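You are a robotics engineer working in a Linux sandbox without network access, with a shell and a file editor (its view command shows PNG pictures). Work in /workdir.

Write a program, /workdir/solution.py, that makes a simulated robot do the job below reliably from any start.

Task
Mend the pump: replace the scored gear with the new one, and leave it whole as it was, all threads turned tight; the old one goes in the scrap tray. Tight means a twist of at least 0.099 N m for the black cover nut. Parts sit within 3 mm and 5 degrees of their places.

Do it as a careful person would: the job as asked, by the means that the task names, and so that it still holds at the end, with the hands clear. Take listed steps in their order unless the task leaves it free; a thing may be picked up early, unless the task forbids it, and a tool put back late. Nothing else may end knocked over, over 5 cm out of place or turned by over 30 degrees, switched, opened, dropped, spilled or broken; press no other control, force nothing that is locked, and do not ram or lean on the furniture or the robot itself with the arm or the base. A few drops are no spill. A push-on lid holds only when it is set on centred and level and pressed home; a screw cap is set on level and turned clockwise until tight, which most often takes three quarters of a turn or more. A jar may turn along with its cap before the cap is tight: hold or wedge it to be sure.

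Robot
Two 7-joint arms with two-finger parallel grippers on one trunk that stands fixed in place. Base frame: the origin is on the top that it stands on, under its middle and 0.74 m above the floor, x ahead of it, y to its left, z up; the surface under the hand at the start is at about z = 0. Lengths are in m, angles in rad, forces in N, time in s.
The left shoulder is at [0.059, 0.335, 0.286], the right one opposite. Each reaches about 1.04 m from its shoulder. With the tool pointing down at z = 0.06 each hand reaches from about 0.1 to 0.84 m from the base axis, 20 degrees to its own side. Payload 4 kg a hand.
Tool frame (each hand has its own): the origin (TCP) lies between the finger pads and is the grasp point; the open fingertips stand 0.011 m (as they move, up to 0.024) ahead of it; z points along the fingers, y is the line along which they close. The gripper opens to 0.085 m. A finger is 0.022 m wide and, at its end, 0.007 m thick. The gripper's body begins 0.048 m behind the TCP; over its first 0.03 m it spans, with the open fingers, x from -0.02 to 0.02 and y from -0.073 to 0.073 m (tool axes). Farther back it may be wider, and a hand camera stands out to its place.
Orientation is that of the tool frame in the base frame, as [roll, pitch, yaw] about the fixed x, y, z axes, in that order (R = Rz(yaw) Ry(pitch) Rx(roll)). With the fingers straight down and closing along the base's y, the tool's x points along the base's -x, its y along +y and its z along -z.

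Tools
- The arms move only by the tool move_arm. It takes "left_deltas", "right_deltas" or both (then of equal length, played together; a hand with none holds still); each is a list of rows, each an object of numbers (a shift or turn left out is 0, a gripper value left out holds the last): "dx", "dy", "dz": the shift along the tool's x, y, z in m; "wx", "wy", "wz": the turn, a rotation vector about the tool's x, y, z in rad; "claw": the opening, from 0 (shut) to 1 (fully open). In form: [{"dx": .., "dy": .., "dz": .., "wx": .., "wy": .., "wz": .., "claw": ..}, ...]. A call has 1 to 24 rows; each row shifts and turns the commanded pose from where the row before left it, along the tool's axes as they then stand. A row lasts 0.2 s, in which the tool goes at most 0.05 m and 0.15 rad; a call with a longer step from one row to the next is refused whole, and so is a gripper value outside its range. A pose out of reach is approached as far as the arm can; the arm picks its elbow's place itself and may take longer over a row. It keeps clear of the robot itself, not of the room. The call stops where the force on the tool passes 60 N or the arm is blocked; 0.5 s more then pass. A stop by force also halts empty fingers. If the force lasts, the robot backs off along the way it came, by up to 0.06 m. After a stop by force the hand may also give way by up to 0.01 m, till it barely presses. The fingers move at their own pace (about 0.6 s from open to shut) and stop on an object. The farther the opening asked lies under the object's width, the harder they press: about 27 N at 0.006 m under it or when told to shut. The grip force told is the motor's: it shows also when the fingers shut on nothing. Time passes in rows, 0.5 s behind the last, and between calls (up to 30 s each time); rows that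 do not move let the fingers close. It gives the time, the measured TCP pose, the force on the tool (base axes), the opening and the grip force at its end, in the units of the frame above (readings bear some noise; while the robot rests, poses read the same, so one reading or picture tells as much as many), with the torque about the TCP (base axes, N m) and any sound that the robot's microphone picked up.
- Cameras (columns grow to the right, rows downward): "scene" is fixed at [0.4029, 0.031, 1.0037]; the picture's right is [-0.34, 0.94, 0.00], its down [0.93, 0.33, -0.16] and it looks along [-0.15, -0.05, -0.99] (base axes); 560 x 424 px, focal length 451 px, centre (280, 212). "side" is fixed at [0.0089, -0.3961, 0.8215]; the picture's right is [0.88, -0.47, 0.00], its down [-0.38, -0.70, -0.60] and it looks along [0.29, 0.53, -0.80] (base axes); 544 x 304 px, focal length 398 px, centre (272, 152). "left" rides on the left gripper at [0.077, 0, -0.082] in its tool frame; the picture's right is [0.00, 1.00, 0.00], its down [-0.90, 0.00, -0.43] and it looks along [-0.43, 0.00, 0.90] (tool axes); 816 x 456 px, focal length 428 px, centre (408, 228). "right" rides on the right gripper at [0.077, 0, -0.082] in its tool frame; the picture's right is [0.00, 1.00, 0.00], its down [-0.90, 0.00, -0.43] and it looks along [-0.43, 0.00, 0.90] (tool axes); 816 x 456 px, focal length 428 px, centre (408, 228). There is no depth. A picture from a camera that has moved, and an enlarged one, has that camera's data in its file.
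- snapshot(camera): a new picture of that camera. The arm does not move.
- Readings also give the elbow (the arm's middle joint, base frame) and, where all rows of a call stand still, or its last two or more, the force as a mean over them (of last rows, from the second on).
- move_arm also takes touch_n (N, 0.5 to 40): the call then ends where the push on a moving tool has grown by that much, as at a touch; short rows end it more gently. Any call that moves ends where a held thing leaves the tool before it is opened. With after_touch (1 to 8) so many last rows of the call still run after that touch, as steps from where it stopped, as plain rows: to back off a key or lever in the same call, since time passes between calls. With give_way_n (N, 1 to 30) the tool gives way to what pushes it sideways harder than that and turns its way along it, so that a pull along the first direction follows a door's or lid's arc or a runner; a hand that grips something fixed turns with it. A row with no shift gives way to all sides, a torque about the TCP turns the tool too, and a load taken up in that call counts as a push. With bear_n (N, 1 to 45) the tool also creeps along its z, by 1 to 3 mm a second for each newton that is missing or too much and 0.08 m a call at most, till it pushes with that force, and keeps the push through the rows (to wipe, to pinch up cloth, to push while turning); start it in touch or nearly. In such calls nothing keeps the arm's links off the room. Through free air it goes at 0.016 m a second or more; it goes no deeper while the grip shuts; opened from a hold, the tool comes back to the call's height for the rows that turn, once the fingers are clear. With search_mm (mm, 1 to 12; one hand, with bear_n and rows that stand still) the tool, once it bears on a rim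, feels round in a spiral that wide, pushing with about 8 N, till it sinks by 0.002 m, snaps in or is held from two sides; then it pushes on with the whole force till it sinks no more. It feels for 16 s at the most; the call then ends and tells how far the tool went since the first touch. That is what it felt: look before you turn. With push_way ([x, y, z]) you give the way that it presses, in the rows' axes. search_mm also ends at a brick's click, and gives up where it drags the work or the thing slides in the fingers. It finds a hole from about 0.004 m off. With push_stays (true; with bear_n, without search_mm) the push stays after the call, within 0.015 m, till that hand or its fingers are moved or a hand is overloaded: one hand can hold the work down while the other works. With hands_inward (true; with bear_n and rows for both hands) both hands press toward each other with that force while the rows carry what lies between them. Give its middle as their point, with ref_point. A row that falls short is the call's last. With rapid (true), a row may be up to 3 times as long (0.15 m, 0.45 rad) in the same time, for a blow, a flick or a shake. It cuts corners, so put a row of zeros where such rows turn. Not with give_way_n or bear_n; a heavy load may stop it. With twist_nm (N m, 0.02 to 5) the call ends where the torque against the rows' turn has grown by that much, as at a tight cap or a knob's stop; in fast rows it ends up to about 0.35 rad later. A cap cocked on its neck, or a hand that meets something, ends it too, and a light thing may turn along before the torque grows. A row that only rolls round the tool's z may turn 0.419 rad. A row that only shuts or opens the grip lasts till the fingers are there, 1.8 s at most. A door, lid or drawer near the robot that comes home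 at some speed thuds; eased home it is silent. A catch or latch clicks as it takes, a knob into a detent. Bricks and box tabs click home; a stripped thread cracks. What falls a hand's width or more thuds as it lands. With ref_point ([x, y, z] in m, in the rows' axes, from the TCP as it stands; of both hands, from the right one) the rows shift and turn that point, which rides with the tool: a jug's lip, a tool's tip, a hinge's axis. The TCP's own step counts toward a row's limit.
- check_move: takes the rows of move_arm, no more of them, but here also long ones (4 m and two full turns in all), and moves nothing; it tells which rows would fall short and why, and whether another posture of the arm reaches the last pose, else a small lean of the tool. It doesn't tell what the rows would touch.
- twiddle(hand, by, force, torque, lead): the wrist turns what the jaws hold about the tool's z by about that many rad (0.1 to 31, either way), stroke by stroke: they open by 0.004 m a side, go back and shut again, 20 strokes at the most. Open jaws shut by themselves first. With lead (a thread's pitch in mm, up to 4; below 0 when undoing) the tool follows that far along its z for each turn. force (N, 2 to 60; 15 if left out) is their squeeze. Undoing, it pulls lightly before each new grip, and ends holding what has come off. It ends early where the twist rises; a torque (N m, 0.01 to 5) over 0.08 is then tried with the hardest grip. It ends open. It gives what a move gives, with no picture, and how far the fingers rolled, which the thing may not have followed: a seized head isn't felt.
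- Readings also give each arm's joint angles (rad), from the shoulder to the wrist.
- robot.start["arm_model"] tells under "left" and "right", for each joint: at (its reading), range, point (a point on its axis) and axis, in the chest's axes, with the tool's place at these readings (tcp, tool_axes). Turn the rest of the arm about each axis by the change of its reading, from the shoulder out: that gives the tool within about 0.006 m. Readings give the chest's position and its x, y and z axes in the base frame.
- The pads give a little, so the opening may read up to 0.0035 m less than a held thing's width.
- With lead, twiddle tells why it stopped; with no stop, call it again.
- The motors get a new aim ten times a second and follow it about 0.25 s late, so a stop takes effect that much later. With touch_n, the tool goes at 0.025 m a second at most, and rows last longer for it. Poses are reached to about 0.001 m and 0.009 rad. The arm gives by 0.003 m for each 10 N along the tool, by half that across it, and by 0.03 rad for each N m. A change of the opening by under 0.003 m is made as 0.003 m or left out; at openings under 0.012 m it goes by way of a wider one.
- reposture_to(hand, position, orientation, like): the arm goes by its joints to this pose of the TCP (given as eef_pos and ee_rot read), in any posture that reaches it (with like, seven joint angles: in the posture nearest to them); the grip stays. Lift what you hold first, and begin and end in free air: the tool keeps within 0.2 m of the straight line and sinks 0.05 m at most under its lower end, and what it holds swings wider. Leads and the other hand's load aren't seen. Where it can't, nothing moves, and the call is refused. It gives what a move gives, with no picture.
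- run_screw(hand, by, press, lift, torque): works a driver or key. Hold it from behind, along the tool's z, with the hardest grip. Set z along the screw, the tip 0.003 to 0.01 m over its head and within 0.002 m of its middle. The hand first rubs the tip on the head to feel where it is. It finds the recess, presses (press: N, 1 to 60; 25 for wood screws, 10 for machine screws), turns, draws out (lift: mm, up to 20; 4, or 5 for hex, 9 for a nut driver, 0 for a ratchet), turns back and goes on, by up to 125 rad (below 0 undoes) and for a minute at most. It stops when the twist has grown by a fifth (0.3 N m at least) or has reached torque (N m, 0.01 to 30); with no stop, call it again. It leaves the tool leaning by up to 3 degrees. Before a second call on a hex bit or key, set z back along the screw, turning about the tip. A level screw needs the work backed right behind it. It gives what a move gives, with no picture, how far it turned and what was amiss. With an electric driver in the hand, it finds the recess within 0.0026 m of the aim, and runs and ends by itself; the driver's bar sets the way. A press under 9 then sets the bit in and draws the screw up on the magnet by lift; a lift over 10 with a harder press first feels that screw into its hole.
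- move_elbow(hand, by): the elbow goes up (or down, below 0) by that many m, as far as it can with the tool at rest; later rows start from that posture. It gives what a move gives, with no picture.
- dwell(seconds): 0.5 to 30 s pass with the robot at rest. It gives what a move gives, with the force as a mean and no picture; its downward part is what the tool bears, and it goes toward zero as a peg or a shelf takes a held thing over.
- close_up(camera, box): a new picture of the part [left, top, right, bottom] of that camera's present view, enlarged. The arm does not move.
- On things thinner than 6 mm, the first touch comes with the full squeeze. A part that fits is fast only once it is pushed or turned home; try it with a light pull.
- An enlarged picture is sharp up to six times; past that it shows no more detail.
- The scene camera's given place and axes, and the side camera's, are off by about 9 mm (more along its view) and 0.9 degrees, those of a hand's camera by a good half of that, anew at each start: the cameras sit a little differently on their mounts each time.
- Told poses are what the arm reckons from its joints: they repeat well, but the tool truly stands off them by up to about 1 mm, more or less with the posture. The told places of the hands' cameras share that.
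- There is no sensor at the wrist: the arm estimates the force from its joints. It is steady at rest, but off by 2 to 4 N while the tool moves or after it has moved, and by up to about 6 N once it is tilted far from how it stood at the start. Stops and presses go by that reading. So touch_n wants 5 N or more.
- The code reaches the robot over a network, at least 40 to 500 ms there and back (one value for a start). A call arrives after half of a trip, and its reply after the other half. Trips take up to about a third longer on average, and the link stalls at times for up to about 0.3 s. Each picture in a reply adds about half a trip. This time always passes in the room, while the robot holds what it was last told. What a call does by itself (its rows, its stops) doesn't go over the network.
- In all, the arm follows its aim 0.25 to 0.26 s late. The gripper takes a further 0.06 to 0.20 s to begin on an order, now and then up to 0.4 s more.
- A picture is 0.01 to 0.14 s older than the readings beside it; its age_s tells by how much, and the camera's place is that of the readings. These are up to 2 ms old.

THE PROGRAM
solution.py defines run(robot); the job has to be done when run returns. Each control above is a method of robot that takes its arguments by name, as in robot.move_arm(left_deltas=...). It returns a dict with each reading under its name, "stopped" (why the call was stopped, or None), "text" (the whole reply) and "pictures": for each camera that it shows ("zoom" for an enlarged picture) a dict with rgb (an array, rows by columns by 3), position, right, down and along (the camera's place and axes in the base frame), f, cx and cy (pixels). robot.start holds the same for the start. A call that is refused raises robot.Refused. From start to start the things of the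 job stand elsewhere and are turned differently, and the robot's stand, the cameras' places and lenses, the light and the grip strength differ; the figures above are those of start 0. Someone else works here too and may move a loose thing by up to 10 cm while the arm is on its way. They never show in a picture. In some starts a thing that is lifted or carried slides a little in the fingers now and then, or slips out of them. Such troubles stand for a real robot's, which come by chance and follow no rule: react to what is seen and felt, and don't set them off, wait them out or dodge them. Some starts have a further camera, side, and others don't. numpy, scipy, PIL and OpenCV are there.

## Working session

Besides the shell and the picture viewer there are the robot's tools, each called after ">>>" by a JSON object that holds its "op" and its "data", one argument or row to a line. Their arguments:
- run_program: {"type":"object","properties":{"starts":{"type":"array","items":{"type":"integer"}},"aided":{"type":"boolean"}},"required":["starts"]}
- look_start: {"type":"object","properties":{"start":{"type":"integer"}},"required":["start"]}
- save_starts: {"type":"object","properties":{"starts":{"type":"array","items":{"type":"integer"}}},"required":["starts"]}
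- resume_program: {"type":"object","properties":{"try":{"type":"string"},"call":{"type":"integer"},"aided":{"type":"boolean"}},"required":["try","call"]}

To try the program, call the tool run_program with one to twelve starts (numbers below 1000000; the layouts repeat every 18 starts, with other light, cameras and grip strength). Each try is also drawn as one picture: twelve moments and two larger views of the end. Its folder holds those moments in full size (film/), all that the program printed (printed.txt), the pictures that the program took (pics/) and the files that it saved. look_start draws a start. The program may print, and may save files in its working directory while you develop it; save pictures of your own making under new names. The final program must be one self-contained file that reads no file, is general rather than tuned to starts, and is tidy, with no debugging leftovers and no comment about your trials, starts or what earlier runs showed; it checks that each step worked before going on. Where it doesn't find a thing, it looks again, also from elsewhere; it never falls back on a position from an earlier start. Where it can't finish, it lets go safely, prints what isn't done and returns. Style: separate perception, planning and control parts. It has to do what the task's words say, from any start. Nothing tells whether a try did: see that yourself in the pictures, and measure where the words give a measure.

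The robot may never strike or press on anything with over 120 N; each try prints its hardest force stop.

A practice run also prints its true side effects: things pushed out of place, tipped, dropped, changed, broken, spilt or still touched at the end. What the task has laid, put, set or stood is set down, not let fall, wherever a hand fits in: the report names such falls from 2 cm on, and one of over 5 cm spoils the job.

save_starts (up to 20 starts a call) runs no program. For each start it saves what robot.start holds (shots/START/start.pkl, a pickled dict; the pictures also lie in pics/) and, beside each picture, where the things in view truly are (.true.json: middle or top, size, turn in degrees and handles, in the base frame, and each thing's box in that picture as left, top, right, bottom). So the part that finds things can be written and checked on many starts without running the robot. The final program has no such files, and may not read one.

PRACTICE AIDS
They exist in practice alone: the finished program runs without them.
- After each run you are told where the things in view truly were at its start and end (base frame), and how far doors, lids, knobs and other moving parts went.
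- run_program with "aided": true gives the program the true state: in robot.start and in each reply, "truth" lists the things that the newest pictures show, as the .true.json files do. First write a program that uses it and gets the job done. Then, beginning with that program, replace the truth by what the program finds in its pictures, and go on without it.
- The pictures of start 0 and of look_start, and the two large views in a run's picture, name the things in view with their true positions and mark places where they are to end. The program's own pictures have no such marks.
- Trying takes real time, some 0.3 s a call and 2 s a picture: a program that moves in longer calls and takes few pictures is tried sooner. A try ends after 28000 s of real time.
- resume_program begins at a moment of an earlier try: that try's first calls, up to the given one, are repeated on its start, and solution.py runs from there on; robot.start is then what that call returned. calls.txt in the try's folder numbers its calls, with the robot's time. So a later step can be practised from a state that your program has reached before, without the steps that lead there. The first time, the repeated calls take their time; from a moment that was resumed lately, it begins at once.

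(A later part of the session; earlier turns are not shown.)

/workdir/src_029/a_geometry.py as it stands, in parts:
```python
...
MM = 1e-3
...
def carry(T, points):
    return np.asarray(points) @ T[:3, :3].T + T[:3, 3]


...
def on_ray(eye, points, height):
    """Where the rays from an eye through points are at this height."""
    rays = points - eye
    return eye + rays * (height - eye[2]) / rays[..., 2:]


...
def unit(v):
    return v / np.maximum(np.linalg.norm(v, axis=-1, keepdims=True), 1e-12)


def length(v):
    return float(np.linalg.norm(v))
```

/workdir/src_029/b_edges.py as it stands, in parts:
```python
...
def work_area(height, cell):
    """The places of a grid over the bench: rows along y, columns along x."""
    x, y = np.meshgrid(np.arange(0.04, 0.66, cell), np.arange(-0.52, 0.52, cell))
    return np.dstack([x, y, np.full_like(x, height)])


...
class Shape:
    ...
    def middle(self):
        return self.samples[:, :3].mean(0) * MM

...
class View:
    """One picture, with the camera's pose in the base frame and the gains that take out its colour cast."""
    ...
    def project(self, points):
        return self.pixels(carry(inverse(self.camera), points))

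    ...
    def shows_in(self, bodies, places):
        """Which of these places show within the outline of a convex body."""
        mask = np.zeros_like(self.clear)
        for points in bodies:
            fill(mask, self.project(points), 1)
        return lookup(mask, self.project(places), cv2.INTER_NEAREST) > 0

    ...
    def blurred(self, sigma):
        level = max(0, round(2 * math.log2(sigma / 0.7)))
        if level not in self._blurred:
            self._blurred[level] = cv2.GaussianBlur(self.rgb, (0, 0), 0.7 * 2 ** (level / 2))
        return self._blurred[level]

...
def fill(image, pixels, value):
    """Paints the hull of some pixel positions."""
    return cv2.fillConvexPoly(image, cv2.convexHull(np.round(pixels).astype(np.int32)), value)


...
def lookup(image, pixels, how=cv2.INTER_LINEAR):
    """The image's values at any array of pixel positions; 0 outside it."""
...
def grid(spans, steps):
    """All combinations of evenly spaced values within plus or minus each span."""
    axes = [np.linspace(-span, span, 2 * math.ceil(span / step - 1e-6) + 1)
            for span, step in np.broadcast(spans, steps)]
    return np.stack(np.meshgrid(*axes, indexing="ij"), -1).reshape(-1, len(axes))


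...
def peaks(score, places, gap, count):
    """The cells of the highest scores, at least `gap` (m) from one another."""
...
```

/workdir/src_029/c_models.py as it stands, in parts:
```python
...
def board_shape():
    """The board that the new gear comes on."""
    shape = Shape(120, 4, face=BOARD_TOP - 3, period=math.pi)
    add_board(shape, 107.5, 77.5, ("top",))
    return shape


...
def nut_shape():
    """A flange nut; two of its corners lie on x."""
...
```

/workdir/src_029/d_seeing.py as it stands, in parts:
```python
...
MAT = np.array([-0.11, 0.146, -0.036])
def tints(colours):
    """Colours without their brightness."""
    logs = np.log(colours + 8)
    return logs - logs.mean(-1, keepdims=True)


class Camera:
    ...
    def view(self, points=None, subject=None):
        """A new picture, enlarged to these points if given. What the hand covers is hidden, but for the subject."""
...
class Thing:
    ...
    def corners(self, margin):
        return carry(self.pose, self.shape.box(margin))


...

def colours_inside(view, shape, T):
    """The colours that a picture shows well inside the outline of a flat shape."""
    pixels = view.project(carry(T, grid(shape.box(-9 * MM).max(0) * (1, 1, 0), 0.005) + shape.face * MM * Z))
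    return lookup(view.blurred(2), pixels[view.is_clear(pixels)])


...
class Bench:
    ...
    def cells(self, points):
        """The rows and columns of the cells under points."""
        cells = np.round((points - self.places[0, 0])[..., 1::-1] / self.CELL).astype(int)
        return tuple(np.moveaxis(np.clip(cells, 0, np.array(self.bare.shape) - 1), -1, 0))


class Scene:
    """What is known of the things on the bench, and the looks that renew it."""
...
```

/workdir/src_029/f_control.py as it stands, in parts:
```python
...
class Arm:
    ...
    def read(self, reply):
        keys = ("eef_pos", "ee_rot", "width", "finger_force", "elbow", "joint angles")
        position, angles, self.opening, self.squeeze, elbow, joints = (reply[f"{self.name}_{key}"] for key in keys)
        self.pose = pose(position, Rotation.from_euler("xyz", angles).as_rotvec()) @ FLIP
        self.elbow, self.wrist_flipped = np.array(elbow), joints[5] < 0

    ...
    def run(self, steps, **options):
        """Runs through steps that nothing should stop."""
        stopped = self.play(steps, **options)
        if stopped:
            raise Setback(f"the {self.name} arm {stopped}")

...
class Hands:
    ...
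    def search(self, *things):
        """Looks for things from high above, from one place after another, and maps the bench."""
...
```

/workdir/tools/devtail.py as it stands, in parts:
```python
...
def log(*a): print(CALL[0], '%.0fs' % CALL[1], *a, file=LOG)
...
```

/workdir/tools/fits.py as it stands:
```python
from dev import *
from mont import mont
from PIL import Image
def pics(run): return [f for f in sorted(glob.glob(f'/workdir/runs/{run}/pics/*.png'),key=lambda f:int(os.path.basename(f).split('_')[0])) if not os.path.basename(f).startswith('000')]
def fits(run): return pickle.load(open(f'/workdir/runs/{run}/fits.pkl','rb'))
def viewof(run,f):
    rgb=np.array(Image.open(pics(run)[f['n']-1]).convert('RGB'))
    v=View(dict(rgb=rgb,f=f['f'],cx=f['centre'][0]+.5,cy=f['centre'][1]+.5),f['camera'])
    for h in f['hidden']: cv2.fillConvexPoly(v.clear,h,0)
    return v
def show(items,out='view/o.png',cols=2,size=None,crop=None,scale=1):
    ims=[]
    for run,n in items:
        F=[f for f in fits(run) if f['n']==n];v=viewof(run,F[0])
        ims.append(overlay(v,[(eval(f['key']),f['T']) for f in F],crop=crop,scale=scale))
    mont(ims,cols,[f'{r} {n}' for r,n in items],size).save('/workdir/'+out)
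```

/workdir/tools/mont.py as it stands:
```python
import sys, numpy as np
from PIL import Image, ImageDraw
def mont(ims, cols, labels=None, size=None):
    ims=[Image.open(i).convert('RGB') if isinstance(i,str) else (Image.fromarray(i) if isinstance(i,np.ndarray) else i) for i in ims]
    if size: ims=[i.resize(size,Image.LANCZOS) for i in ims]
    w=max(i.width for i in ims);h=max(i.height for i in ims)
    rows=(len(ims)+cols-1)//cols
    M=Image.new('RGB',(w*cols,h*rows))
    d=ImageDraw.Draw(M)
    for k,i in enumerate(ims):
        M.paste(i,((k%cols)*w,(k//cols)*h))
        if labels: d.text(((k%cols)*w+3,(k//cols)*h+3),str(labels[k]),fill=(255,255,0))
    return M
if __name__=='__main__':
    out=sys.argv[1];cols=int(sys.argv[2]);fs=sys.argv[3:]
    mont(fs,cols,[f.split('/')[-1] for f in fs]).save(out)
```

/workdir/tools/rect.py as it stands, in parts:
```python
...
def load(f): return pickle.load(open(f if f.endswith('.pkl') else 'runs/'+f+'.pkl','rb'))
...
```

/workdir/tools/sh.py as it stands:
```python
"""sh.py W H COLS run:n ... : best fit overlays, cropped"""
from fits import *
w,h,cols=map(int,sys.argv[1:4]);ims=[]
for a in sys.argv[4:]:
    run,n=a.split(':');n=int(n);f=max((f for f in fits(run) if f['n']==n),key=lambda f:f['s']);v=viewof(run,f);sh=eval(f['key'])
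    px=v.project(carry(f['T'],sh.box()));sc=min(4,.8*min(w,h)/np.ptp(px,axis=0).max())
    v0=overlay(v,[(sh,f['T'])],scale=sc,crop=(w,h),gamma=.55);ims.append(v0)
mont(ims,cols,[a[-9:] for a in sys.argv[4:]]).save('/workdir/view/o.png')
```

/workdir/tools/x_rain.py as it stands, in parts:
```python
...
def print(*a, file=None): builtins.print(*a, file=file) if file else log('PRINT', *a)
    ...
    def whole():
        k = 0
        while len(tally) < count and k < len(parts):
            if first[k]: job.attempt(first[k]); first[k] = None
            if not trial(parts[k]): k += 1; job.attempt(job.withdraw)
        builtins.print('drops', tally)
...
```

View /workdir/view/o.png

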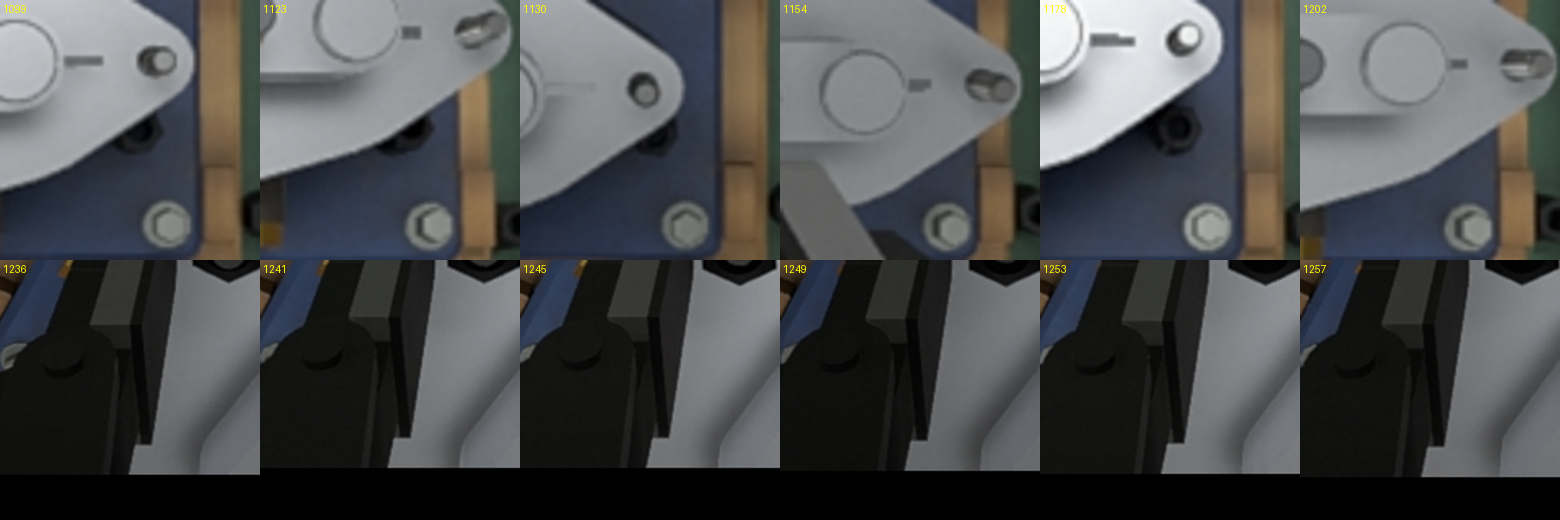

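```bash
cd /workdir && cat src/b_edges.py
```

```text
# ======================================================================================
# Perception: edge models and fitting them to pictures
# ======================================================================================

def work_area(height, cell):
    """The places of a grid over the bench: rows along y, columns along x."""
    x, y = np.meshgrid(np.arange(0.04, 0.66, cell), np.arange(-0.52, 0.52, cell))
    return np.dstack([x, y, np.full_like(x, height)])


def ring(x, y, radius, corners=36, turn=0.0):
    angles = turn + np.arange(corners) * 2 * math.pi / corners
    return np.stack([x + radius * np.cos(angles), y + radius * np.sin(angles)], 1)


def hull(*outlines):
    points = np.concatenate(outlines)
    return points[cv2.convexHull(points.astype(np.float32), returnPoints=False).ravel()]


class Shape:
    """The edges of a part, and a height map that tells which of them an eye can see.

    It is built from upright blocks and holes whose outlines run anticlockwise, in mm. The edges are
    sampled every `spacing` mm. `face` is the height of its most telling outline, and it looks the
    same after a turn by `period`. On a flat floor it can rest at any of `tilts`. A shape that is not
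    `maskable` belongs to the gripper itself.
    """

    def __init__(self, radius, spacing, face=0.0, period=2 * math.pi, tilts=(0.0,), maskable=True):
        self.radius, self.spacing, self.face, self.period = radius, spacing, face, period
        self.tilts, self.maskable, self.bottom = tilts, maskable, 0.0
        self.cell, self.step = spacing / 8, 1.25 * spacing * MM
        self.heights = np.full((int(2 * radius / self.cell),) * 2, -np.inf, np.float32)
        self.samples = np.zeros((0, 13))

    def block(self, outline, foot, top, edges=("top", "sides")):
        inside = self._mask(outline)
        self.heights[inside] = np.maximum(self.heights[inside], top)
        self.bottom = min(self.bottom, foot)
        self._outline(outline, foot, top, edges)

    def hole(self, outline, foot, top, edges=("top",)):
        inside = self._mask(outline)
        self.heights[inside] = np.minimum(self.heights[inside], foot)
        self._outline(outline[::-1], foot, top, edges)

    def _mask(self, outline):
        mask = np.zeros(self.heights.shape, np.uint8)
        cells = (outline + self.radius) / self.cell - 0.5
        cv2.fillPoly(mask, [np.round(cells * 16).astype(np.int32)], 1, shift=4)
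        return mask > 0

    def _outline(self, outline, foot, top, edges):
        """Adds samples as rows of: point, tangent, normals of the two faces, smooth or not."""
        corners = np.pad(outline, ((0, 0), (0, 1)))
        sides = np.roll(corners, -1, 0) - corners
        spans = np.linalg.norm(sides, axis=1)
        tangents = unit(sides)
        normals = np.cross(tangents, Z)
        count = max(12, round(spans.sum() / self.spacing))
        along = (np.arange(count) + 0.37) * spans.sum() / count
        side = np.searchsorted(np.cumsum(spans), along)
        rim = corners[side] + tangents[side] * (along - (np.cumsum(spans) - spans)[side])[:, None]
        if "top" in edges:
            self._add(rim + top * Z, tangents[side], normals[side], Z, False)
        if "foot" in edges:
            self._add(rim + foot * Z, tangents[side], normals[side], -Z, False)
        if "sides" in edges:
            before = np.roll(normals, 1, 0)
            smooth = (before * normals).sum(1) > math.cos(35 * DEG)
            count = max(1, round((top - foot) / self.spacing))
            for height in foot + (np.arange(count) + 0.5) * (top - foot) / count:
                self._add(corners + height * Z, Z, before, normals, smooth)

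    def _add(self, points, tangents, first, second, smooth):
        columns = np.broadcast_arrays(points, tangents, first, second)
        flags = np.broadcast_to(smooth, len(points))[:, None]
        self.samples = np.vstack([self.samples, np.hstack([*columns, flags])])

    def drop(self, unwanted):
        """Leaves out the samples for which unwanted(x, y, z) holds."""
        self.samples = self.samples[~unwanted(*self.samples[:, :3].T)]

    def visible(self, eye):
        """Which samples are edges in sight of an eye at this place (m, in the shape's frame)."""
        rows = self.samples
        rays = unit(eye / MM - rows[:, :3])
        first, second = (rows[:, 6:9] * rays).sum(1) > 0, (rows[:, 9:12] * rays).sum(1) > 0
        index = np.flatnonzero(np.where(rows[:, 12] > 0, first != second, first | second))
        starts = rows[index, :3] + 2.5 * self.cell * unit(rows[index, 6:9] + rows[index, 9:12])
        steps = self.cell * np.cumsum(np.linspace(1, 10, 60))
        return index[~self.contains(starts[:, None] + steps[:, None] * rays[index, None]).any(1)]

    def contains(self, points):
        """Which points (mm, in the shape's frame) lie inside it."""
        cells = np.clip(((points[..., :2] + self.radius) / self.cell).astype(int), 0, len(self.heights) - 1)
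        return (self.bottom < points[..., 2]) & (points[..., 2] < self.heights[cells[..., 1], cells[..., 0]])

    def lowest(self, T):
        """The height of the shape's lowest point when it is at this pose."""
        return carry(T, self.samples[:, :3] * MM)[:, 2].min()

    def middle(self):
        return self.samples[:, :3].mean(0) * MM

    def box(self, margin=0.0):
        """The corners (m) of a box round the shape."""
        low, high = self.samples[:, :3].min(0) * MM - margin, self.samples[:, :3].max(0) * MM + margin
        return np.array(list(itertools.product(*zip(low, high))))

    def edges(self, eye):
        """The points (m) and tangents of the edges in sight."""
        rows = self.samples[self.visible(eye)]
        return rows[:, :3] * MM, rows[:, 3:6]


class View:
    """One picture, with the camera's pose in the base frame and the gains that take out its colour cast."""

    def __init__(self, picture, camera, gains=1.0):
        self.rgb = np.asarray(picture["rgb"], np.float32) * np.float32(gains)
        self.f = picture["f"]
        self.centre = np.array([picture["cx"], picture["cy"]]) - 0.5
        self.camera = camera
        self.clear = np.zeros(self.rgb.shape[:2], np.uint8)
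        self.clear[3:-3, 3:-3] = 1
        self._blurred, self._directions = {}, {}

    def pixels(self, points):
        """Where points given in the camera's frame show."""
        return self.centre + self.f * points[..., :2] / np.maximum(points[..., 2:], 1e-3)

    def project(self, points):
        return self.pixels(carry(inverse(self.camera), points))

    def hide(self, points):
        """Marks the part of the picture that a convex body (camera's frame) covers."""
        fill(self.clear, self.pixels(points), 0)

    def shows_in(self, bodies, places):
        """Which of these places show within the outline of a convex body."""
        mask = np.zeros_like(self.clear)
        for points in bodies:
            fill(mask, self.project(points), 1)
        return lookup(mask, self.project(places), cv2.INTER_NEAREST) > 0

    def is_clear(self, pixels):
        return lookup(self.clear, pixels, cv2.INTER_NEAREST) > 0

    def blurred(self, sigma):
        level = max(0, round(2 * math.log2(sigma / 0.7)))
        if level not in self._blurred:
            self._blurred[level] = cv2.GaussianBlur(self.rgb, (0, 0), 0.7 * 2 ** (level / 2))
        return self._blurred[level]

    def directions(self, sigma):
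        level = max(0, round(math.log2(sigma)))
        if level not in self._directions:
            self._directions[level] = edge_directions(self.blurred(1.0), 2.0 ** level)
        return self._directions[level]

    def plan(self, height, cell):
        """The work area as it would look from straight above if it all lay at this height.

        Gives the image, which of its cells are in sight, and their places.
        """
        places = work_area(height, cell)
        pixels = self.project(places)
        blur = 0.4 * cell * self.f / (self.camera[2, 3] - height)
        return lookup(self.blurred(blur), pixels), self.is_clear(pixels), places

    def lines(self, T, points, tangents):
        """Pixels and unit normals of edges of a shape that stands at T in the camera's frame."""
        here = self.pixels(carry(T, points))
        along = unit(self.pixels(carry(T, points + 1e-4 * tangents)) - here)
        return here, along[:, ::-1] * (1, -1)

    def nearest_edges(self, pixels, normals, reach):
        """How far along its normal each pixel lies from a clear edge, and how clear that is (0 to 1)."""
        step = max(0.6, reach / 9)
        offsets = np.arange(-11, 12) * step
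        across = pixels[:, None] + offsets[:, None] * normals[:, None]
        along = normals[:, None, ::-1] * (1, -1) * max(step, 1.5)
        image = self.blurred(0.8 * step)
        profile = sum(lookup(image, across + k * along) for k in (-1, 0, 1)) / 3
        slope = np.linalg.norm(profile[:, 2:] - profile[:, :-2], axis=2)
        contrast = slope / (profile[:, 1:-1].mean(2) + 25)
        left, middle, right = slope[:, :-2], slope[:, 1:-1], slope[:, 2:]
        strength = np.where((middle > left) & (middle >= right), contrast[:, 1:-1], 0)
        strength = strength ** 2 / (strength ** 2 + 0.1 ** 2)
        best = np.argmax(strength * np.exp(-(offsets[2:-2] / reach) ** 2), axis=1)
        rows = np.arange(len(pixels))
        left, middle, right = left[rows, best], middle[rows, best], right[rows, best]
        fraction = 0.5 * (right - left) / np.maximum(2 * middle - left - right, 1e-6)
        return offsets[2:-2][best] + np.clip(fraction, -1, 1) * step, strength[rows, best]


def edge_tensor(image):
    """The squared gradient times the cosine and the sine of twice its angle, and by itself."""
    image = np.log(image + 15)
    gx, gy = (cv2.Sobel(image, -1, *order, scale=1 / 8) for order in ((1, 0), (0, 1)))
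    xx, yy, xy = (cv2.transform(a * b, np.ones((1, 3))) for a, b in ((gx, gx), (gy, gy), (gx, gy)))
    return np.dstack([xx - yy, 2 * xy, xx + yy])


def edge_directions(image, sigma):
    """Cosine and sine of twice the gradient's angle, fading to 0 where there is no edge."""
    tensor = cv2.GaussianBlur(edge_tensor(image), (0, 0), 1.0)
    return cv2.GaussianBlur(tensor[..., :2] / (tensor[..., 2:] + 0.03 ** 2), (0, 0), sigma)


def fill(image, pixels, value):
    """Paints the hull of some pixel positions."""
    return cv2.fillConvexPoly(image, cv2.convexHull(np.round(pixels).astype(np.int32)), value)


def doubled(normals):
    return np.stack([2 * normals[:, 0] ** 2 - 1, 2 * normals[:, 0] * normals[:, 1]], 1)


def lookup(image, pixels, how=cv2.INTER_LINEAR):
    """The image's values at any array of pixel positions; 0 outside it."""
    flat = pixels.reshape(-1, 2).astype(np.float32)
    padded = np.zeros((len(flat) // 1024 + 1, 1024, 2), np.float32)
    padded.reshape(-1, 2)[:len(flat)] = flat
    values = cv2.remap(image, padded, None, how).reshape(-1, *image.shape[2:])
    return values[:len(flat)].reshape(*pixels.shape[:-1], *image.shape[2:])


def sighted(shape, view, T):
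    """The edges of a shape at T (camera's frame) that the picture should show."""
    points, tangents = shape.edges(inverse(T)[:3, 3])
    pixels = view.pixels(carry(T, points))
    inside = np.all((pixels > 3) & (pixels < np.array(view.clear.shape[::-1]) - 4), axis=1)
    keep = view.is_clear(pixels) if shape.maskable else inside
    return points[keep], tangents[keep]


def adjust(sightings, spread, reaches):
    """Finds the parameters that lay edge models on the edges in pictures.

    Each sighting is (shape, view, place); place(x) gives the shape's pose in the camera's frame.
    `spread` is how far each parameter may well lie from 0, `reaches` how far (m) to look for an
    edge in each round. Returns the parameters, and the share of each model's edges that were found.
    """
    spread = np.asarray(spread, float)
    x = np.zeros(len(spread))
    for reach in reaches:
        matches = []
        for shape, view, place in sightings:
            T = place(x)
            points, tangents = sighted(shape, view, T)
            if len(points) < 12:
                matches.append(None)
                continue
            pixels, normals = view.lines(T, points, tangents)
            scale = max(2.0, reach * view.f / carry(T, points)[:, 2].mean())
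            offsets, strength = view.nearest_edges(pixels, normals, scale)
            matches.append((points, pixels + offsets[:, None] * normals, normals, strength, scale / 3))
        found = [(view, place, match) for (_, view, place), match in zip(sightings, matches) if match]
        if not found:
            return x, [0.0] * len(sightings)

        def misses(x):
            return np.concatenate([((view.pixels(carry(place(x), m[0])) - m[1]) * m[2]).sum(1) / m[4]
                                   for view, place, m in found])

        strength = np.concatenate([m[3] for *_, m in found])
        miss = misses(x)
        slopes = np.stack([(misses(x + 1e-3 * row) - miss) / 1e-3 for row in np.diag(spread)], 1)
        update = np.zeros(len(x))
        for _ in range(5):
            weights = 0.25 * strength / (1 + (miss + slopes @ update) ** 2) ** 2
            normal = slopes.T @ (slopes * weights[:, None]) + np.eye(len(x))
            update = -np.linalg.solve(normal, slopes.T @ (weights * miss) + x / spread)
        x = x + update * spread
    hits = iter(np.split((np.abs(misses(x)) < 1.5) & (strength > 0.3), np.cumsum([len(m[0]) for *_, m in found])))
    return x, [float(next(hits).mean()) if match else 0.0 for match in matches]


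def even_support(shape, view, T):
    """The share of a shape's edges that are found, with its lower, middle and upper third counting alike."""
    seen = inverse(view.camera) @ T
    points, tangents = sighted(shape, view, seen)
    if len(points) < 12:
        return 0.0
    scale = max(2.0, 0.2 * shape.step * view.f / seen[2, 3])
    offsets, strength = view.nearest_edges(*view.lines(seen, points, tangents), scale)
    thirds = (2.99 * points[:, 2] / shape.box()[:, 2].max()).astype(int)
    weights = 1 / np.maximum(np.bincount(thirds), 60)
    return float(np.average((np.abs(offsets) < scale / 2) & (strength > 0.3), weights=weights[thirds]))


def agreement(shape, view, T, shifts, tolerance):
    """For a shape at T, moved by each shift (camera's frame): how well the picture's edges follow it."""
    points, tangents = shape.edges(inverse(T)[:3, 3])
    if len(points) < 12:
        return np.zeros(len(shifts))
    pick = np.linspace(0, len(points) - 1, min(160, len(points))).astype(int)
    _, normals = view.lines(T, points[pick], tangents[pick])
    pixels = view.pixels((carry(T, points[pick]) + shifts[:, None]).astype(np.float32))
    votes = (lookup(view.directions(tolerance * view.f / T[2, 3]), pixels) * doubled(normals)).sum(2)
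    if not shape.maskable:
        return votes.mean(1)
    clear = view.is_clear(pixels)
    return (votes * clear).sum(1) / np.maximum(clear.sum(1), 0.4 * len(pick))


def grid(spans, steps):
    """All combinations of evenly spaced values within plus or minus each span."""
    axes = [np.linspace(-span, span, 2 * math.ceil(span / step - 1e-6) + 1)
            for span, step in np.broadcast(spans, steps)]
    return np.stack(np.meshgrid(*axes, indexing="ij"), -1).reshape(-1, len(axes))


def change(x):
    """A pose from a shift and three turns: about z first, then about y, then about x."""
    return pose(x[:3], x[3] * X) @ pose(turn=x[4] * Y) @ pose(turn=x[5] * Z)


def locate(shape, view, frame, spans, spread, within, tries=3):
    """Finds a shape that is expected at frame @ within; gives its pose and the share of edges found.

    It is searched within `spans` (three shifts and three turns of the frame). What has no span may
    still be off by `spread`.
    """
    spans = np.asarray(spans, float)
    step = shape.step
    seen = inverse(view.camera) @ frame
    shifts = grid(spans[:3], step)
    starts = []
    for turn in grid(spans[3:], step / (0.6 * shape.radius * MM)):
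        T = seen @ change([0, 0, 0, *turn]) @ within
        scores = agreement(shape, view, T, shifts @ seen[:3, :3].T, step / 2)
        starts.append((scores.max(), np.r_[shifts[scores.argmax()], turn]))
    spread = np.where(spans > 0, np.maximum(spans, spread), spread)
    found = []
    for start in [np.zeros(6)] + [start for _, start in sorted(starts, key=lambda item: -item[0])[:tries]]:
        x, (support,) = adjust([(shape, view, lambda x: seen @ change(start + x) @ within)], spread,
                               step * np.array([1.2, 0.8, 0.5, 0.3, 0.2]))
        found.append((frame @ change(start + x) @ within, support))
    return max(found, key=lambda item: item[1])


def peaks(score, places, gap, count):
    """The cells of the highest scores, at least `gap` (m) from one another."""
    score = score.copy()
    for _ in range(count):
        cell = np.unravel_index(np.argmax(score), score.shape)
        if score[cell] <= 0:
            return
        yield cell
        score[np.abs(places[..., :2] - places[cell][:2]).max(2) < gap] = 0


def scan(shape, view, floor, count):
    """The likeliest poses anywhere in the picture of a shape that stands upright at this height."""
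    cell = 0.75 * shape.step
    image, clear, places = view.plan(floor + shape.face * MM, cell)
    field = edge_directions(image, 0.7) * cv2.erode(clear.astype(np.uint8), np.ones((7, 7)))[..., None]
    rim = shape.samples[(np.abs(shape.samples[:, 2] - shape.face) < 0.01) & (shape.samples[:, 5] == 0)]
    half = math.ceil(np.linalg.norm(rim[:, :2], axis=1).max() * MM / cell)
    best, best_yaw = np.zeros(clear.shape, np.float32), np.zeros(clear.shape, np.float32)
    for yaw in np.arange(0, shape.period, min(2 / half, shape.period / 6)):
        turn = upright((0, 0, 0), yaw)
        columns, rows = (np.round(carry(turn, rim[:, :3])[:, :2] * MM / cell).astype(int) + half).T
        kernel = np.zeros((2 * half + 1, 2 * half + 1, 2), np.float32)
        np.add.at(kernel, (rows, columns), -doubled(carry(turn, rim[:, 3:6])) / len(rim))
        score = sum(cv2.filter2D(field[..., k], -1, kernel[..., k]) for k in (0, 1))
        best_yaw[score > best] = yaw
        best = np.maximum(best, score)
    for peak in peaks(best, places, half * cell, count):
        yield upright((*places[peak][:2], floor), best_yaw[peak])


def patchiness(view, radius):
    """For places on the bench: how much more than what is round it a patch has edges in all directions."""
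    image, clear, places = view.plan(0, radius / 8)
    tensor = edge_tensor(image) * cv2.erode(clear.astype(np.uint8), np.ones((7, 7)))[..., None]
    tensor = cv2.GaussianBlur(tensor / np.sqrt(tensor[..., 2:] + 0.03 ** 2), (0, 0), 5)
    corners = tensor[..., 2] - np.linalg.norm(tensor[..., :2], axis=2)
    return corners - cv2.GaussianBlur(corners, (0, 0), 16), places
```

```bash
cd /workdir/tools; cat dev.py | head -20; cat > t35.py <<'E'
from fits import *
import re,json
from multiprocessing import Pool
def work(run):
    F=fits(run);P=pics(run);by={}
    for f in F:
        if f['key']=='nut_shape()': by.setdefault(f['n'],[]).append(f)
    out=[]
    for l in open(f'/workdir/runs/{run}/log.txt'):
        m=re.search(r'loose#(\d+) nut\(\) \((\S+) (\S+) (\S+)\) y\S+ t(\S+) sup (\S+) ?(?:TRUE \[([^\]]*)\])?',l)
        if not m or float(m[6])<0.4: continue
        n=int(m[1]);p=np.array(list(map(float,m.group(2,3,4))))*1e-3
        f=min(by[n],key=lambda f:length(f['T'][:3,3]-p))
        rgb=np.array(Image.open(P[n-1]).convert('RGB'));v=View(dict(rgb=rgb,f=f['f'],cx=f['centre'][0]+.5,cy=f['centre'][1]+.5),f['camera'],G[run][f['arm']])
        sh=nut_shape();c=carry(f['T'],sh.middle());true=False
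        if m[7]:
            t=np.array(list(map(float,m[7].split())))*1e-3;e=f['camera'][:3,3];true=length(np.cross(unit(c-e),t-e))<5e-3
        mask=fill(np.zeros_like(v.clear),v.project(carry(f['T'],sh.samples[:,:3]*MM)),1)>0
        if mask.sum()<50: continue
        col=v.blurred(2)[mask];t=tints(col);mx=col.max(1)
        out.append((run,n,true,float(m[6]),np.median(np.linalg.norm(t,axis=1)),np.median(mx),np.percentile(mx,20),np.median(v.rgb.max(2)),np.median(t,0)))
    return out
runs=[f'029_start{s}' for s in range(61,69)]
G={r:{k:a['gains'] for k,a in pickle.load(open(f'/workdir/runs/{r}/state1.pkl','rb'))['arms'].items()} for r in runs}
with Pool(8) as p: R=sum(p.map(work,runs),[])
pickle.dump(R,open('/tmp/t35.pkl','wb'))
for true in (True,False):
    A=np.array([(r[3],r[4],r[5]/r[7],r[6]/r[7],r[5]) for r in R if r[2]==true]);print(true,len(A));print(np.round(np.percentile(A,[0,1,5,25,50,75,95,99,100],axis=0).T,2))
E
python t35.py
```

```text
import sys,glob,pickle,os,time
sys.path.insert(0,'/workdir/tools')
for f in sorted(glob.glob('/workdir/src/[a-%s]_*.py'%os.environ.get('UPTO','z'))): exec(compile(open(f).read(),f,'exec'))
from rect import load,rect,save
np.set_printoptions(precision=3,suppress=True,linewidth=200)
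FL=pose(turn=X*math.pi)
def handof(d):
    T=np.eye(4);T[:3,:3]=d['R'];T[:3,3]=d['p'];return T@FL
MOUNTS={k:FL@v for k,v in pickle.load(open('/workdir/view/mounts.pkl','rb')).items()}
def oldview(n):
    d=load(n);m=MOUNTS[n[9:].split('/')[0]+d['hand'][0]];H=handof(d);v=View(d,H@m)
    for b in finger_boxes(d['w']): v.hide(carry(inverse(m),b))
    return v,H
def overlay(view,items,scale=1,gamma=0.7,crop=None):
    """items: (shape, pose in base)"""
    im=cv2.resize((255*(view.rgb/255)**gamma).astype('u1'),None,fx=scale,fy=scale,interpolation=cv2.INTER_CUBIC)
    im[cv2.resize(view.clear,None,fx=scale,fy=scale,interpolation=cv2.INTER_NEAREST)==0,2]//=2
    allp=[]
    for shape,T in items:
        T=inverse(view.camera)@T;p,t=sighted(shape,view,T)
True 832
[[ 0.43  0.48  0.67  0.77  0.83  0.86  0.9   0.94  0.97]
 [ 0.01  0.01  0.01  0.01  0.02  0.04  0.09  0.14  0.24]
 [ 0.17  0.21  0.28  0.39  0.51  0.55  0.66  0.68  0.69]
 [ 0.07  0.12  0.16  0.28  0.39  0.41  0.45  0.46  0.61]
 [20.61 27.58 34.11 46.   53.85 61.74 73.94 80.08 87.21]]
False 892
[[  0.4    0.4    0.4    0.45   0.5    0.56   0.72   0.82   0.84]
 [  0.     0.     0.01   0.04   0.07   0.09   0.4    0.42   0.44]
 [  0.18   0.41   0.47   0.86   1.21   1.63   1.95   2.04   2.22]
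 [  0.09   0.28   0.33   0.6    0.72   0.88   1.18   1.7    1.86]
 [ 24.75  46.71  53.92 102.99 139.04 196.47 233.64 244.52 253.09]]
```

```bash
cd /workdir/tools && python - <<'E'
import pickle,numpy as np
R=pickle.load(open('/tmp/t35.pkl','rb'))
F=[r for r in R if not r[2] and r[4]<0.25 and r[5]/r[7]<0.85]
print(len(F),np.round(np.percentile([r[3] for r in F],[25,50,75,90,100]),2))
F.sort(key=lambda r:-r[3])
print(' '.join(f'{r[0]}:{r[1]}' for r in F[:40:3]))
T=[r for r in R if r[2]];T.sort(key=lambda r:r[3]);print(' '.join(f'{r[0]}:{r[1]}' for r in T[:4]))
open('/tmp/args','w').write(' '.join(f'{r[0]}:{r[1]}' for r in F[:40:3]+T[:4]))
E
python sh.py 250 200 6 $(cat /tmp/args)
```

```text
197 [0.43 0.47 0.49 0.51 0.6 ]
029_start63:317 029_start68:796 029_start68:407 029_start68:333 029_start62:107 029_start66:896 029_start66:127 029_start68:251 029_start62:441 029_start66:83 029_start66:465 029_start66:618 029_start67:196 029_start68:577
029_start66:950 029_start67:103 029_start67:242 029_start66:820
```

View /workdir/view/o.png

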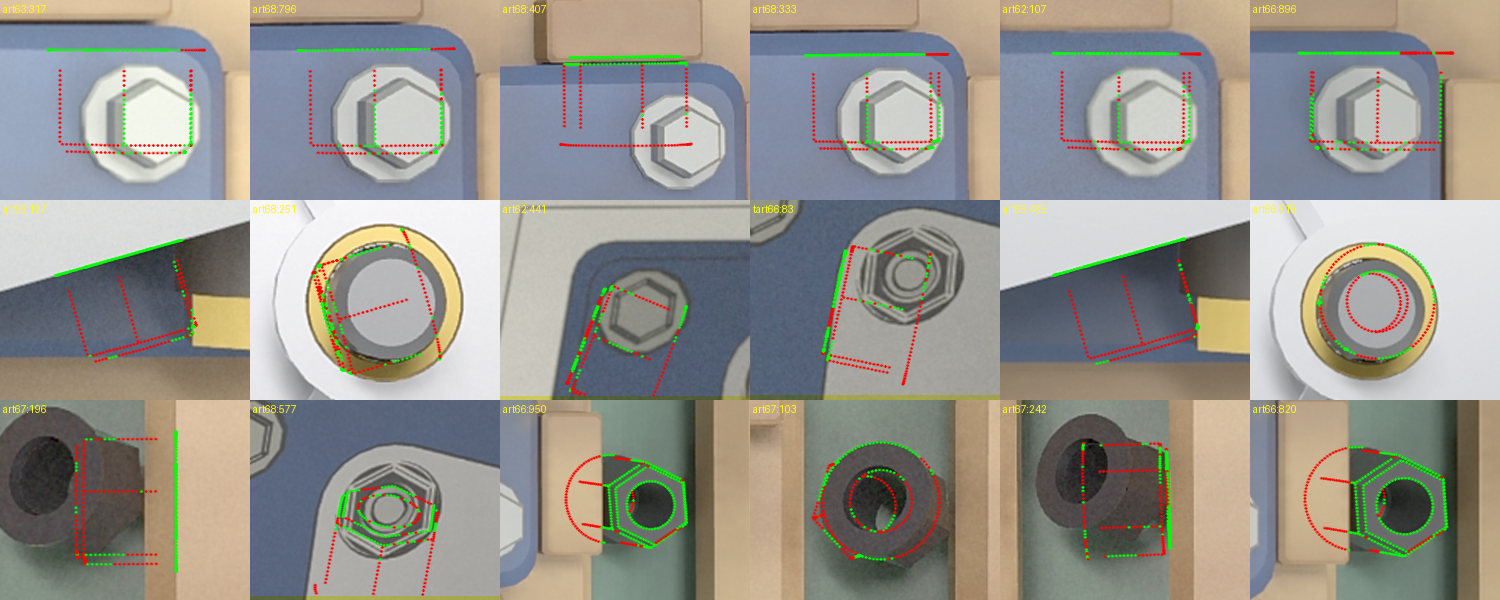

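```bash
cd /workdir && python - <<'E'
s=open('src/d_seeing.py').read()
s=s.replace('''def colours_inside(view, shape, T):''','''def blackness(view):
    """For every pixel, from 0 to 1: how surely it shows something grey that is darker than the green mat."""
    colours = view.blurred(1)
    tint, brightness = tints(colours), colours.max(2)
    mat = np.median(brightness[np.linalg.norm(tint - MAT, axis=2) < 0.4 * length(MAT)])
    return np.float32(np.clip(4.5 - 5 * brightness / mat, 0, 1) * np.clip(2 - np.linalg.norm(tint, axis=2) / 0.08, 0, 1))


def black_spots(view, radius):
    """For places on the bench: how much blacker than what is round it a patch is."""
    places = work_area(0, radius / 8)
    black = lookup(blackness(view) * view.clear, view.project(places))
    return cv2.GaussianBlur(black, (0, 0), 5) - cv2.GaussianBlur(black, (0, 0), 12), places


def colours_inside(view, shape, T):''')
open('src/d_seeing.py','w').write(s)
E
cd tools && cat > t36.py <<'E'
from fits import *
import re
from multiprocessing import Pool
def work(run):
    F=fits(run);P=pics(run);st=pickle.load(open(f'/workdir/runs/{run}/state1.pkl','rb'));G={k:a['gains'] for k,a in st['arms'].items()}
    sc=Scene();names={t.name:t for t in sc.things}
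    for n,(h,p,k,fa) in st['things'].items():
        if n in names: names[n].host=names.get(h);names[n].place=p
    sc.bench.foreign=np.unpackbits(st['bench'][2])[:sc.bench.bare.size].reshape(sc.bench.bare.shape)>0
    eps=[];cur=None
    for l in open(f'/workdir/runs/{run}/log.txt'):
        if 'has left the fingers' in l and 'SETBACK' in l: cur=dict(ns=[],T=[],call=l.split()[0]);eps.append(cur)
        elif cur is not None:
            if re.search(r'ff [1-9]\d',l) or 'RESULT' in l or 'met something' in l: cur=None;continue
            m=re.search(r'(loose|fit)#(\d+) nut',l)
            if m: cur['ns'].append(int(m[2]))
            m=re.search(r'fit#\d+ nut.*TRUE \[([^\]]*)\]',l)
            if m: cur['T'].append(np.array(list(map(float,m[1].split())))*1e-3)
    out=[];whole={f['n']:f for f in F if f['key']=='board_shape()'}
    extra={('029_start66','1028'):(314,109,29),('029_start66','1226'):(342,38,29),('029_start61','100'):(251,-167,30)}
    for e in eps:
        t=np.array(extra[run,e['call']])*1e-3 if (run,e['call']) in extra else e['T'][-1] if e['T'] else None
        if t is None: continue
        res=[]
        for n in [n for n in sorted(whole) if min(e['ns'])-1<=n<=max(e['ns'])][:6]:
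            f=whole[n];v=viewof(run,f);v.rgb*=np.float32(G[f['arm']]);radius=8e-3;eye=v.camera[:3,3];spot=on_ray(eye,t,0);rk=[]
            for fn in (patchiness,black_spots):
                score,places=fn(v,radius)
                ground=cv2.GaussianBlur(np.float32(~sc.bench.foreign[sc.bench.cells(places)]),(0,0),16)**2
                ground[v.shows_in([o.corners(radius) for o in sc.things if o not in sc.nuts],places)]=0
                best=99
                for region in (ground,*(v.shows_in([h.corners(radius)],places) for h in (sc.tray,sc.pump))):
                    for k,c in enumerate(peaks(score*region,places,1.5*radius,12)):
                        if length(places[c]-spot)<7e-3: best=min(best,k);val=score[c]
                rk.append(best)
            b=lookup(blackness(v),v.project(t+grid((4e-3,4e-3,0),1e-3))).mean()
            res.append('%s/%s(%.1f)'%(*['-' if r==99 else r for r in rk],b))
        out.append(f"{run[-2:]}:{e['call']} {np.round(t*1e3).astype(int)} "+' '.join(res))
    return out
with Pool(8) as p: print('\n'.join(sum(p.map(work,[f'029_start{s}' for s in range(61,69)]),[])))
E
python t36.py
```

```text
61:100 [ 251 -167   30] -/-(0.0) 9/2(0.8) 6/1(0.8) -/-(0.1) 5/1(0.8) 5/2(0.8)
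61:312 [213 -37  82] 3/-(0.2) 0/1(0.9) 3/5(0.2) 2/5(0.2)
61:381 [408 -94   6] 1/0(0.7) 0/0(1.0) 1/3(0.7) 1/1(0.7)
61:589 [166 -63  30] 1/5(0.4) 1/1(0.9) 0/4(0.4) 1/4(0.4) 0/7(0.4) 2/1(0.8)
61:926 [ 198 -111   82] 1/3(0.6) 0/6(0.6) 0/0(1.0) 0/0(1.0)
61:1040 [ 391 -138    6] 0/1(0.7) 0/0(1.0) 0/0(1.0)
61:1117 [333   1   7] 0/0(1.0) 0/0(1.0) 0/0(0.9)
61:1221 [ 378 -206    6] -/0(0.9) 0/0(1.0) 0/2(0.7) -/-(0.6)
62:100 [415 247   6] -/-(0.2) 0/0(0.7) -/-(1.0) 0/0(0.8) -/-(1.0) -/-(0.4)
62:370 [273  88  82] 2/4(0.3) 2/-(0.2) 2/11(0.2)
62:470 [477 135   6] 0/0(0.8) 0/0(0.4) 0/0(0.5)
62:536 [432  -1   6] 0/0(0.6) 0/0(0.7) 0/0(0.8)
62:575 [187  89   7] 0/0(0.8) 2/6(0.6) 2/8(0.5)
62:672 [222 -57   7] 0/0(0.7) 1/0(0.9) 1/0(0.9)
62:770 [204 -24   6] 0/0(0.8) 1/0(1.0) 2/0(1.0)
62:836 [161  24   7] 0/0(0.6) 0/0(0.6) 0/0(0.6)
63:99 [322 112  29] -/0(1.0) 9/0(1.0) -/-(0.6) -/2(0.8) 3/0(1.0) 2/0(1.0)
63:227 [ 465 -142    6] -/-(0.0) -/-(0.0) -/-(0.0) 0/0(0.8) 0/0(1.0) 0/0(1.0)
63:285 [201   2   7] 0/0(0.5) 0/1(0.7) 1/1(0.7)
63:382 [377  64   7] 3/0(0.9) 0/0(0.9) 0/0(1.0)
63:503 [382  67   6] 0/0(0.7) 0/0(0.9) 0/0(0.9)
63:588 [ 292 -142   10] 3/8(0.1) 0/0(0.4) 0/0(0.4)
63:628 [429 171   7] -/-(0.8) 0/0(1.0) -/-(1.0) 0/2(0.9) -/-(0.0) 0/0(0.9)
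63:824 [465 -75   6] 0/0(0.9) -/-(0.5) 0/3(0.7) 0/0(1.0) -/-(1.0)
64:99 [ 313 -139    6] 0/0(0.9) 0/0(1.0) 0/0(1.0)
64:138 [467 133   6] 0/0(0.8) 0/0(0.8) 0/0(0.9)
64:254 [404 -47   6] 0/0(0.8) 0/0(0.9) 0/0(0.9)
64:295 [ 134 -122    7] 0/0(0.8) 0/0(0.9) 1/0(1.0)
64:362 [417  23   6] 0/0(0.6) 0/0(0.8) 0/0(0.8)
64:401 [197 -87   6] 0/0(1.0) 0/0(1.0) 0/0(1.0)
64:424 [ 417 -119    6] 0/0(0.9) 0/0(1.0) 0/0(0.9)
64:466 [ 259 -197   10] 5/0(0.4) 5/0(0.2) 4/0(0.4) 5/0(0.3) 4/0(0.2) 5/0(0.1)
64:644 [312  20  82] 1/4(0.3) 0/11(0.7) 1/-(0.7)
65:151 [ 261 -133   82] 1/2(0.6) 2/1(0.6) 1/1(0.7) 1/2(0.6) 3/1(0.6) 2/1(0.6)
65:376 [346  58   6] 0/0(0.7) 0/0(0.9) 0/0(0.9)
65:444 [269  17   6] 0/0(1.0) 0/0(0.9) 0/0(1.0)
65:678 [240 -20  30] 4/3(0.8) 0/2(0.9) -/2(1.0) -/2(1.0)
65:804 [ 337 -183    6] 0/0(0.9) 0/0(1.0) 0/0(1.0)
65:845 [202  15   6] 0/1(0.9) 0/1(0.8) 0/1(0.8) 0/1(0.9) 0/1(0.8) 0/1(0.8)
66:100 [462   5   6] 0/0(0.4) 0/0(0.7) 0/0(0.7)
66:141 [319 158   6] 7/0(0.8) 0/0(0.8) 2/1(0.9) 1/1(0.9) 6/0(0.9) 0/0(0.9)
66:375 [257 107  29] 3/0(0.9) 4/3(0.7) 4/2(0.7)
66:460 [343 157   6] 7/1(0.7) 2/0(0.7) 0/1(0.8) 2/1(0.7) 2/1(0.7) 11/1(0.8)
66:1028 [314 109  29] -/5(0.4) -/9(0.4) -/5(0.4) -/-(0.0) 1/3(0.7) -/-(0.0)
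66:1226 [342  38  29] -/3(0.6) 10/3(1.0) -/-(0.1) -/-(0.0) -/1(1.0) -/-(0.1)
67:99 [267 -48  82] 4/7(0.2) 2/0(1.0) -/4(0.9)
67:247 [332 -62  82] 1/2(0.7) 1/2(0.6) 1/1(0.8) -/-(0.4) 2/0(0.7) 1/2(0.7)
67:497 [237  89   7] 6/1(1.0) 0/0(0.9) 0/0(1.0)
67:782 [262  88   7] 1/0(1.0) 3/1(1.0) 2/1(1.0)
68:99 [262  55  83] 2/4(0.7) 0/-(0.3) 0/11(0.3)
68:139 [203 -77   7] 0/0(0.6) 0/1(0.9) 0/1(1.0)
68:209 [432 -85   6] 0/0(0.7) 0/0(1.0) 0/0(0.9)
68:251 [368 231  20] -/-(0.0) -/-(0.0) -/-(0.0) 0/0(0.3) 0/0(0.2) 0/0(0.2)
68:309 [327 104  29] 6/1(0.8) 7/1(1.0) -/4(0.2) 2/1(1.0) -/1(0.9) -/1(0.9)
68:729 [330 -63   6] 0/0(0.9) 2/0(0.9) 2/0(0.9) 0/0(0.9) 2/0(0.9) 2/0(0.9)
68:920 [ 189 -110    7] 0/0(0.8) 0/0(0.9) 0/0(0.9)
68:985 [380 124   7] 8/0(1.0) 1/0(1.0) 1/0(1.0)
68:1083 [413 237   6] 0/0(1.0) 0/0(0.7) 0/0(0.7)
68:1148 [311 158   6] 6/1(0.8) 0/0(1.0) 3/1(0.9) 5/2(0.8) 7/1(0.8) 0/0(1.0)
```

```bash
cd /workdir/tools && sed -i 's/np.median(t,0)))/[np.mean((np.linalg.norm(t,axis=1)<a)\&(mx<b*np.median(v.rgb.max(2)))) for a in (.1,.15) for b in (.8,1.0)]))/' t35.py && sed -i '/^for true/,$d' t35.py && python t35.py && python - <<'E'
import pickle,numpy as np
R=pickle.load(open('/tmp/t35.pkl','rb'))
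T=np.array([r[8] for r in R if r[2]]);F=np.array([r[8] for r in R if not r[2]])
print(np.round(np.percentile(T,[0,.5,1,5,50],axis=0).T,2));print(np.round(np.percentile(F,[50,90,95,98,99,100],axis=0).T,2))
print([(r[0][-2:],r[1],r[3],round(r[8][3],2)) for r in R if not r[2] and r[8][3]>.45][:40])
print([(r[0][-2:],r[1],r[3],round(r[8][3],2)) for r in R if r[2] and r[8][3]<.55])
E
```

```text
[[0.3  0.37 0.39 0.52 0.78]
 [0.3  0.45 0.45 0.54 0.83]
 [0.38 0.51 0.51 0.72 0.8 ]
 [0.38 0.51 0.51 0.77 0.85]]
[[0.16 0.36 0.46 0.59 0.65 0.95]
 [0.23 0.53 0.65 0.67 0.69 0.95]
 [0.18 0.38 0.48 0.68 0.89 1.  ]
 [0.27 0.56 0.68 0.73 0.91 1.  ]]
[('61', 489, 0.4, np.float64(0.67)), ('61', 490, 0.41, np.float64(0.64)), ('61', 534, 0.58, np.float64(0.46)), ('61', 550, 0.53, np.float64(0.46)), ('62', 37, 0.48, np.float64(0.46)), ('62', 52, 0.46, np.float64(0.68)), ('62', 78, 0.41, np.float64(0.52)), ('62', 123, 0.46, np.float64(0.99)), ('62', 147, 0.47, np.float64(0.92)), ('62', 176, 0.46, np.float64(0.99)), ('62', 200, 0.45, np.float64(1.0)), ('62', 230, 0.43, np.float64(0.72)), ('62', 249, 0.48, np.float64(0.49)), ('62', 274, 0.4, np.float64(0.5)), ('62', 284, 0.41, np.float64(0.56)), ('62', 299, 0.45, np.float64(0.45)), ('62', 363, 0.44, np.float64(0.45)), ('62', 415, 0.4, np.float64(0.56)), ('62', 426, 0.42, np.float64(0.51)), ('62', 441, 0.5, np.float64(0.48)), ('63', 37, 0.4, np.float64(0.52)), ('63', 55, 0.45, np.float64(0.48)), ('63', 94, 0.49, np.float64(0.91)), ('63', 107, 0.41, np.float64(0.53)), ('63', 122, 0.4, np.float64(0.5)), ('63', 132, 0.46, np.float64(0.53)), ('63', 147, 0.4, np.float64(0.53)), ('63', 158, 0.42, np.float64(0.52)), ('63', 184, 0.44, np.float64(0.5)), ('63', 241, 0.41, np.float64(0.52)), ('63', 351, 0.43, np.float64(0.52)), ('63', 362, 0.45, np.float64(0.55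)), ('63', 373, 0.41, np.float64(0.53)), ('63', 389, 0.43, np.float64(0.49)), ('63', 391, 0.48, np.float64(0.77)), ('63', 405, 0.4, np.float64(0.51)), ('64', 89, 0.48, np.float64(0.91)), ('64', 91, 0.45, np.float64(0.97)), ('64', 106, 0.63, np.float64(0.45)), ('64', 121, 0.63, np.float64(0.46))]
[('63', 273, 0.81, np.float64(0.38)), ('64', 186, 0.7, np.float64(0.51)), ('64', 193, 0.73, np.float64(0.51)), ('64', 200, 0.71, np.float64(0.51)), ('64', 207, 0.7, np.float64(0.51)), ('64', 214, 0.7, np.float64(0.51)), ('64', 221, 0.7, np.float64(0.51)), ('64', 227, 0.75, np.float64(0.51)), ('64', 234, 0.76, np.float64(0.51)), ('64', 240, 0.69, np.float64(0.51)), ('64', 272, 0.73, np.float64(0.51)), ('68', 115, 0.8, np.float64(0.4))]
```

```bash
cd /workdir && for r in 026 029; do for d in runs/${r}_*; do python - $d <<'E'
import sys,re,numpy as np
q=np.array([list(map(float,m.split())) for m in re.findall(r'q \[([^\]]*)\]',open(sys.argv[1]+'/log.txt').read())[12:]])
print(sys.argv[1][-3:],'%.1f/%d/%d'%(np.abs(q[:,0]).max(),(np.abs(q[:,0])>1.2).sum(),open(sys.argv[1]+'/log.txt').read().count('SETBACK the left hand did not')+open(sys.argv[1]+'/log.txt').read().count('SETBACK the right hand did not')),end='  ')
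E
done; echo; done; cat src/a_geometry.py | sed -n 1,62p; grep -n "PLATE_TOP" src/*.py | cut -c1-60
```

```text
100 0.9/0/0  101 1.0/0/0  102 1.0/0/0  103 1.0/0/0  104 0.9/0/0  105 1.4/8/0  106 1.5/11/0  107 0.9/0/0  108 0.8/0/0  109 0.9/0/0  110 1.1/0/0  111 0.9/0/0  
t61 1.9/13/2  t62 2.4/33/7  t63 1.1/0/0  t64 1.1/0/1  t65 1.6/38/0  t66 1.4/4/0  t67 1.5/5/0  t68 2.5/46/0  
"""Replaces the scored gear of a gear pump with the new one.

The nuts and the cover come off, the scored gear goes into the scrap tray, the new gear is meshed
with the drive gear, and the cover and the nuts go back on, each nut turned tight.

Parts: geometry, perception, planning, control, and the job itself. Poses are 4 x 4 matrices.
"""
import contextlib
import functools
import itertools
import math
from dataclasses import dataclass

import cv2
import numpy as np
from scipy.spatial.transform import Rotation

MM = 1e-3
DEG = math.pi / 180
X, Y, Z = np.eye(3)
ATTEMPTS = 12


class Setback(Exception):
    """A step did not work out; it may be tried again."""


class Missing(Setback):
    """A thing is not where it was thought to be."""

    how = "is not where it was"

    def __init__(self, thing):
        super().__init__(f"the {thing.name} {self.how}")
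        self.thing = thing


class Slip(Missing):
    """A held part has left the fingers."""

    how = "has left the fingers"


class OutOfReach(Missing):
    """No hand can take a part from where it is thought to be and bring it to its place."""

    how = "can't be got at"


class Trouble(Exception):
    """A step did not work out and cannot be put right."""


# ======================================================================================
# Geometry
# ======================================================================================

def pose(position=(0, 0, 0), turn=(0, 0, 0)):
    """A pose from a position and a rotation vector."""
    T = np.eye(4)
    T[:3, :3] = cv2.Rodrigues(np.array(turn, float))[0]
    T[:3, 3] = position
src/c_models.py:11:BOARD_TOP, PLATE_TOP, TRAY_FLOOR, TRAY_RI
src/c_models.py:57:    shape.block(rounded_box(62.1, 80.1, 6
src/c_models.py:61:        shape.block(rounded_box(5, 12, 1)
src/c_models.py:62:        shape.block(rounded_box(12, 5, 1)
src/d_seeing.py:450:                  scene.pump: (PLATE_TOP
```

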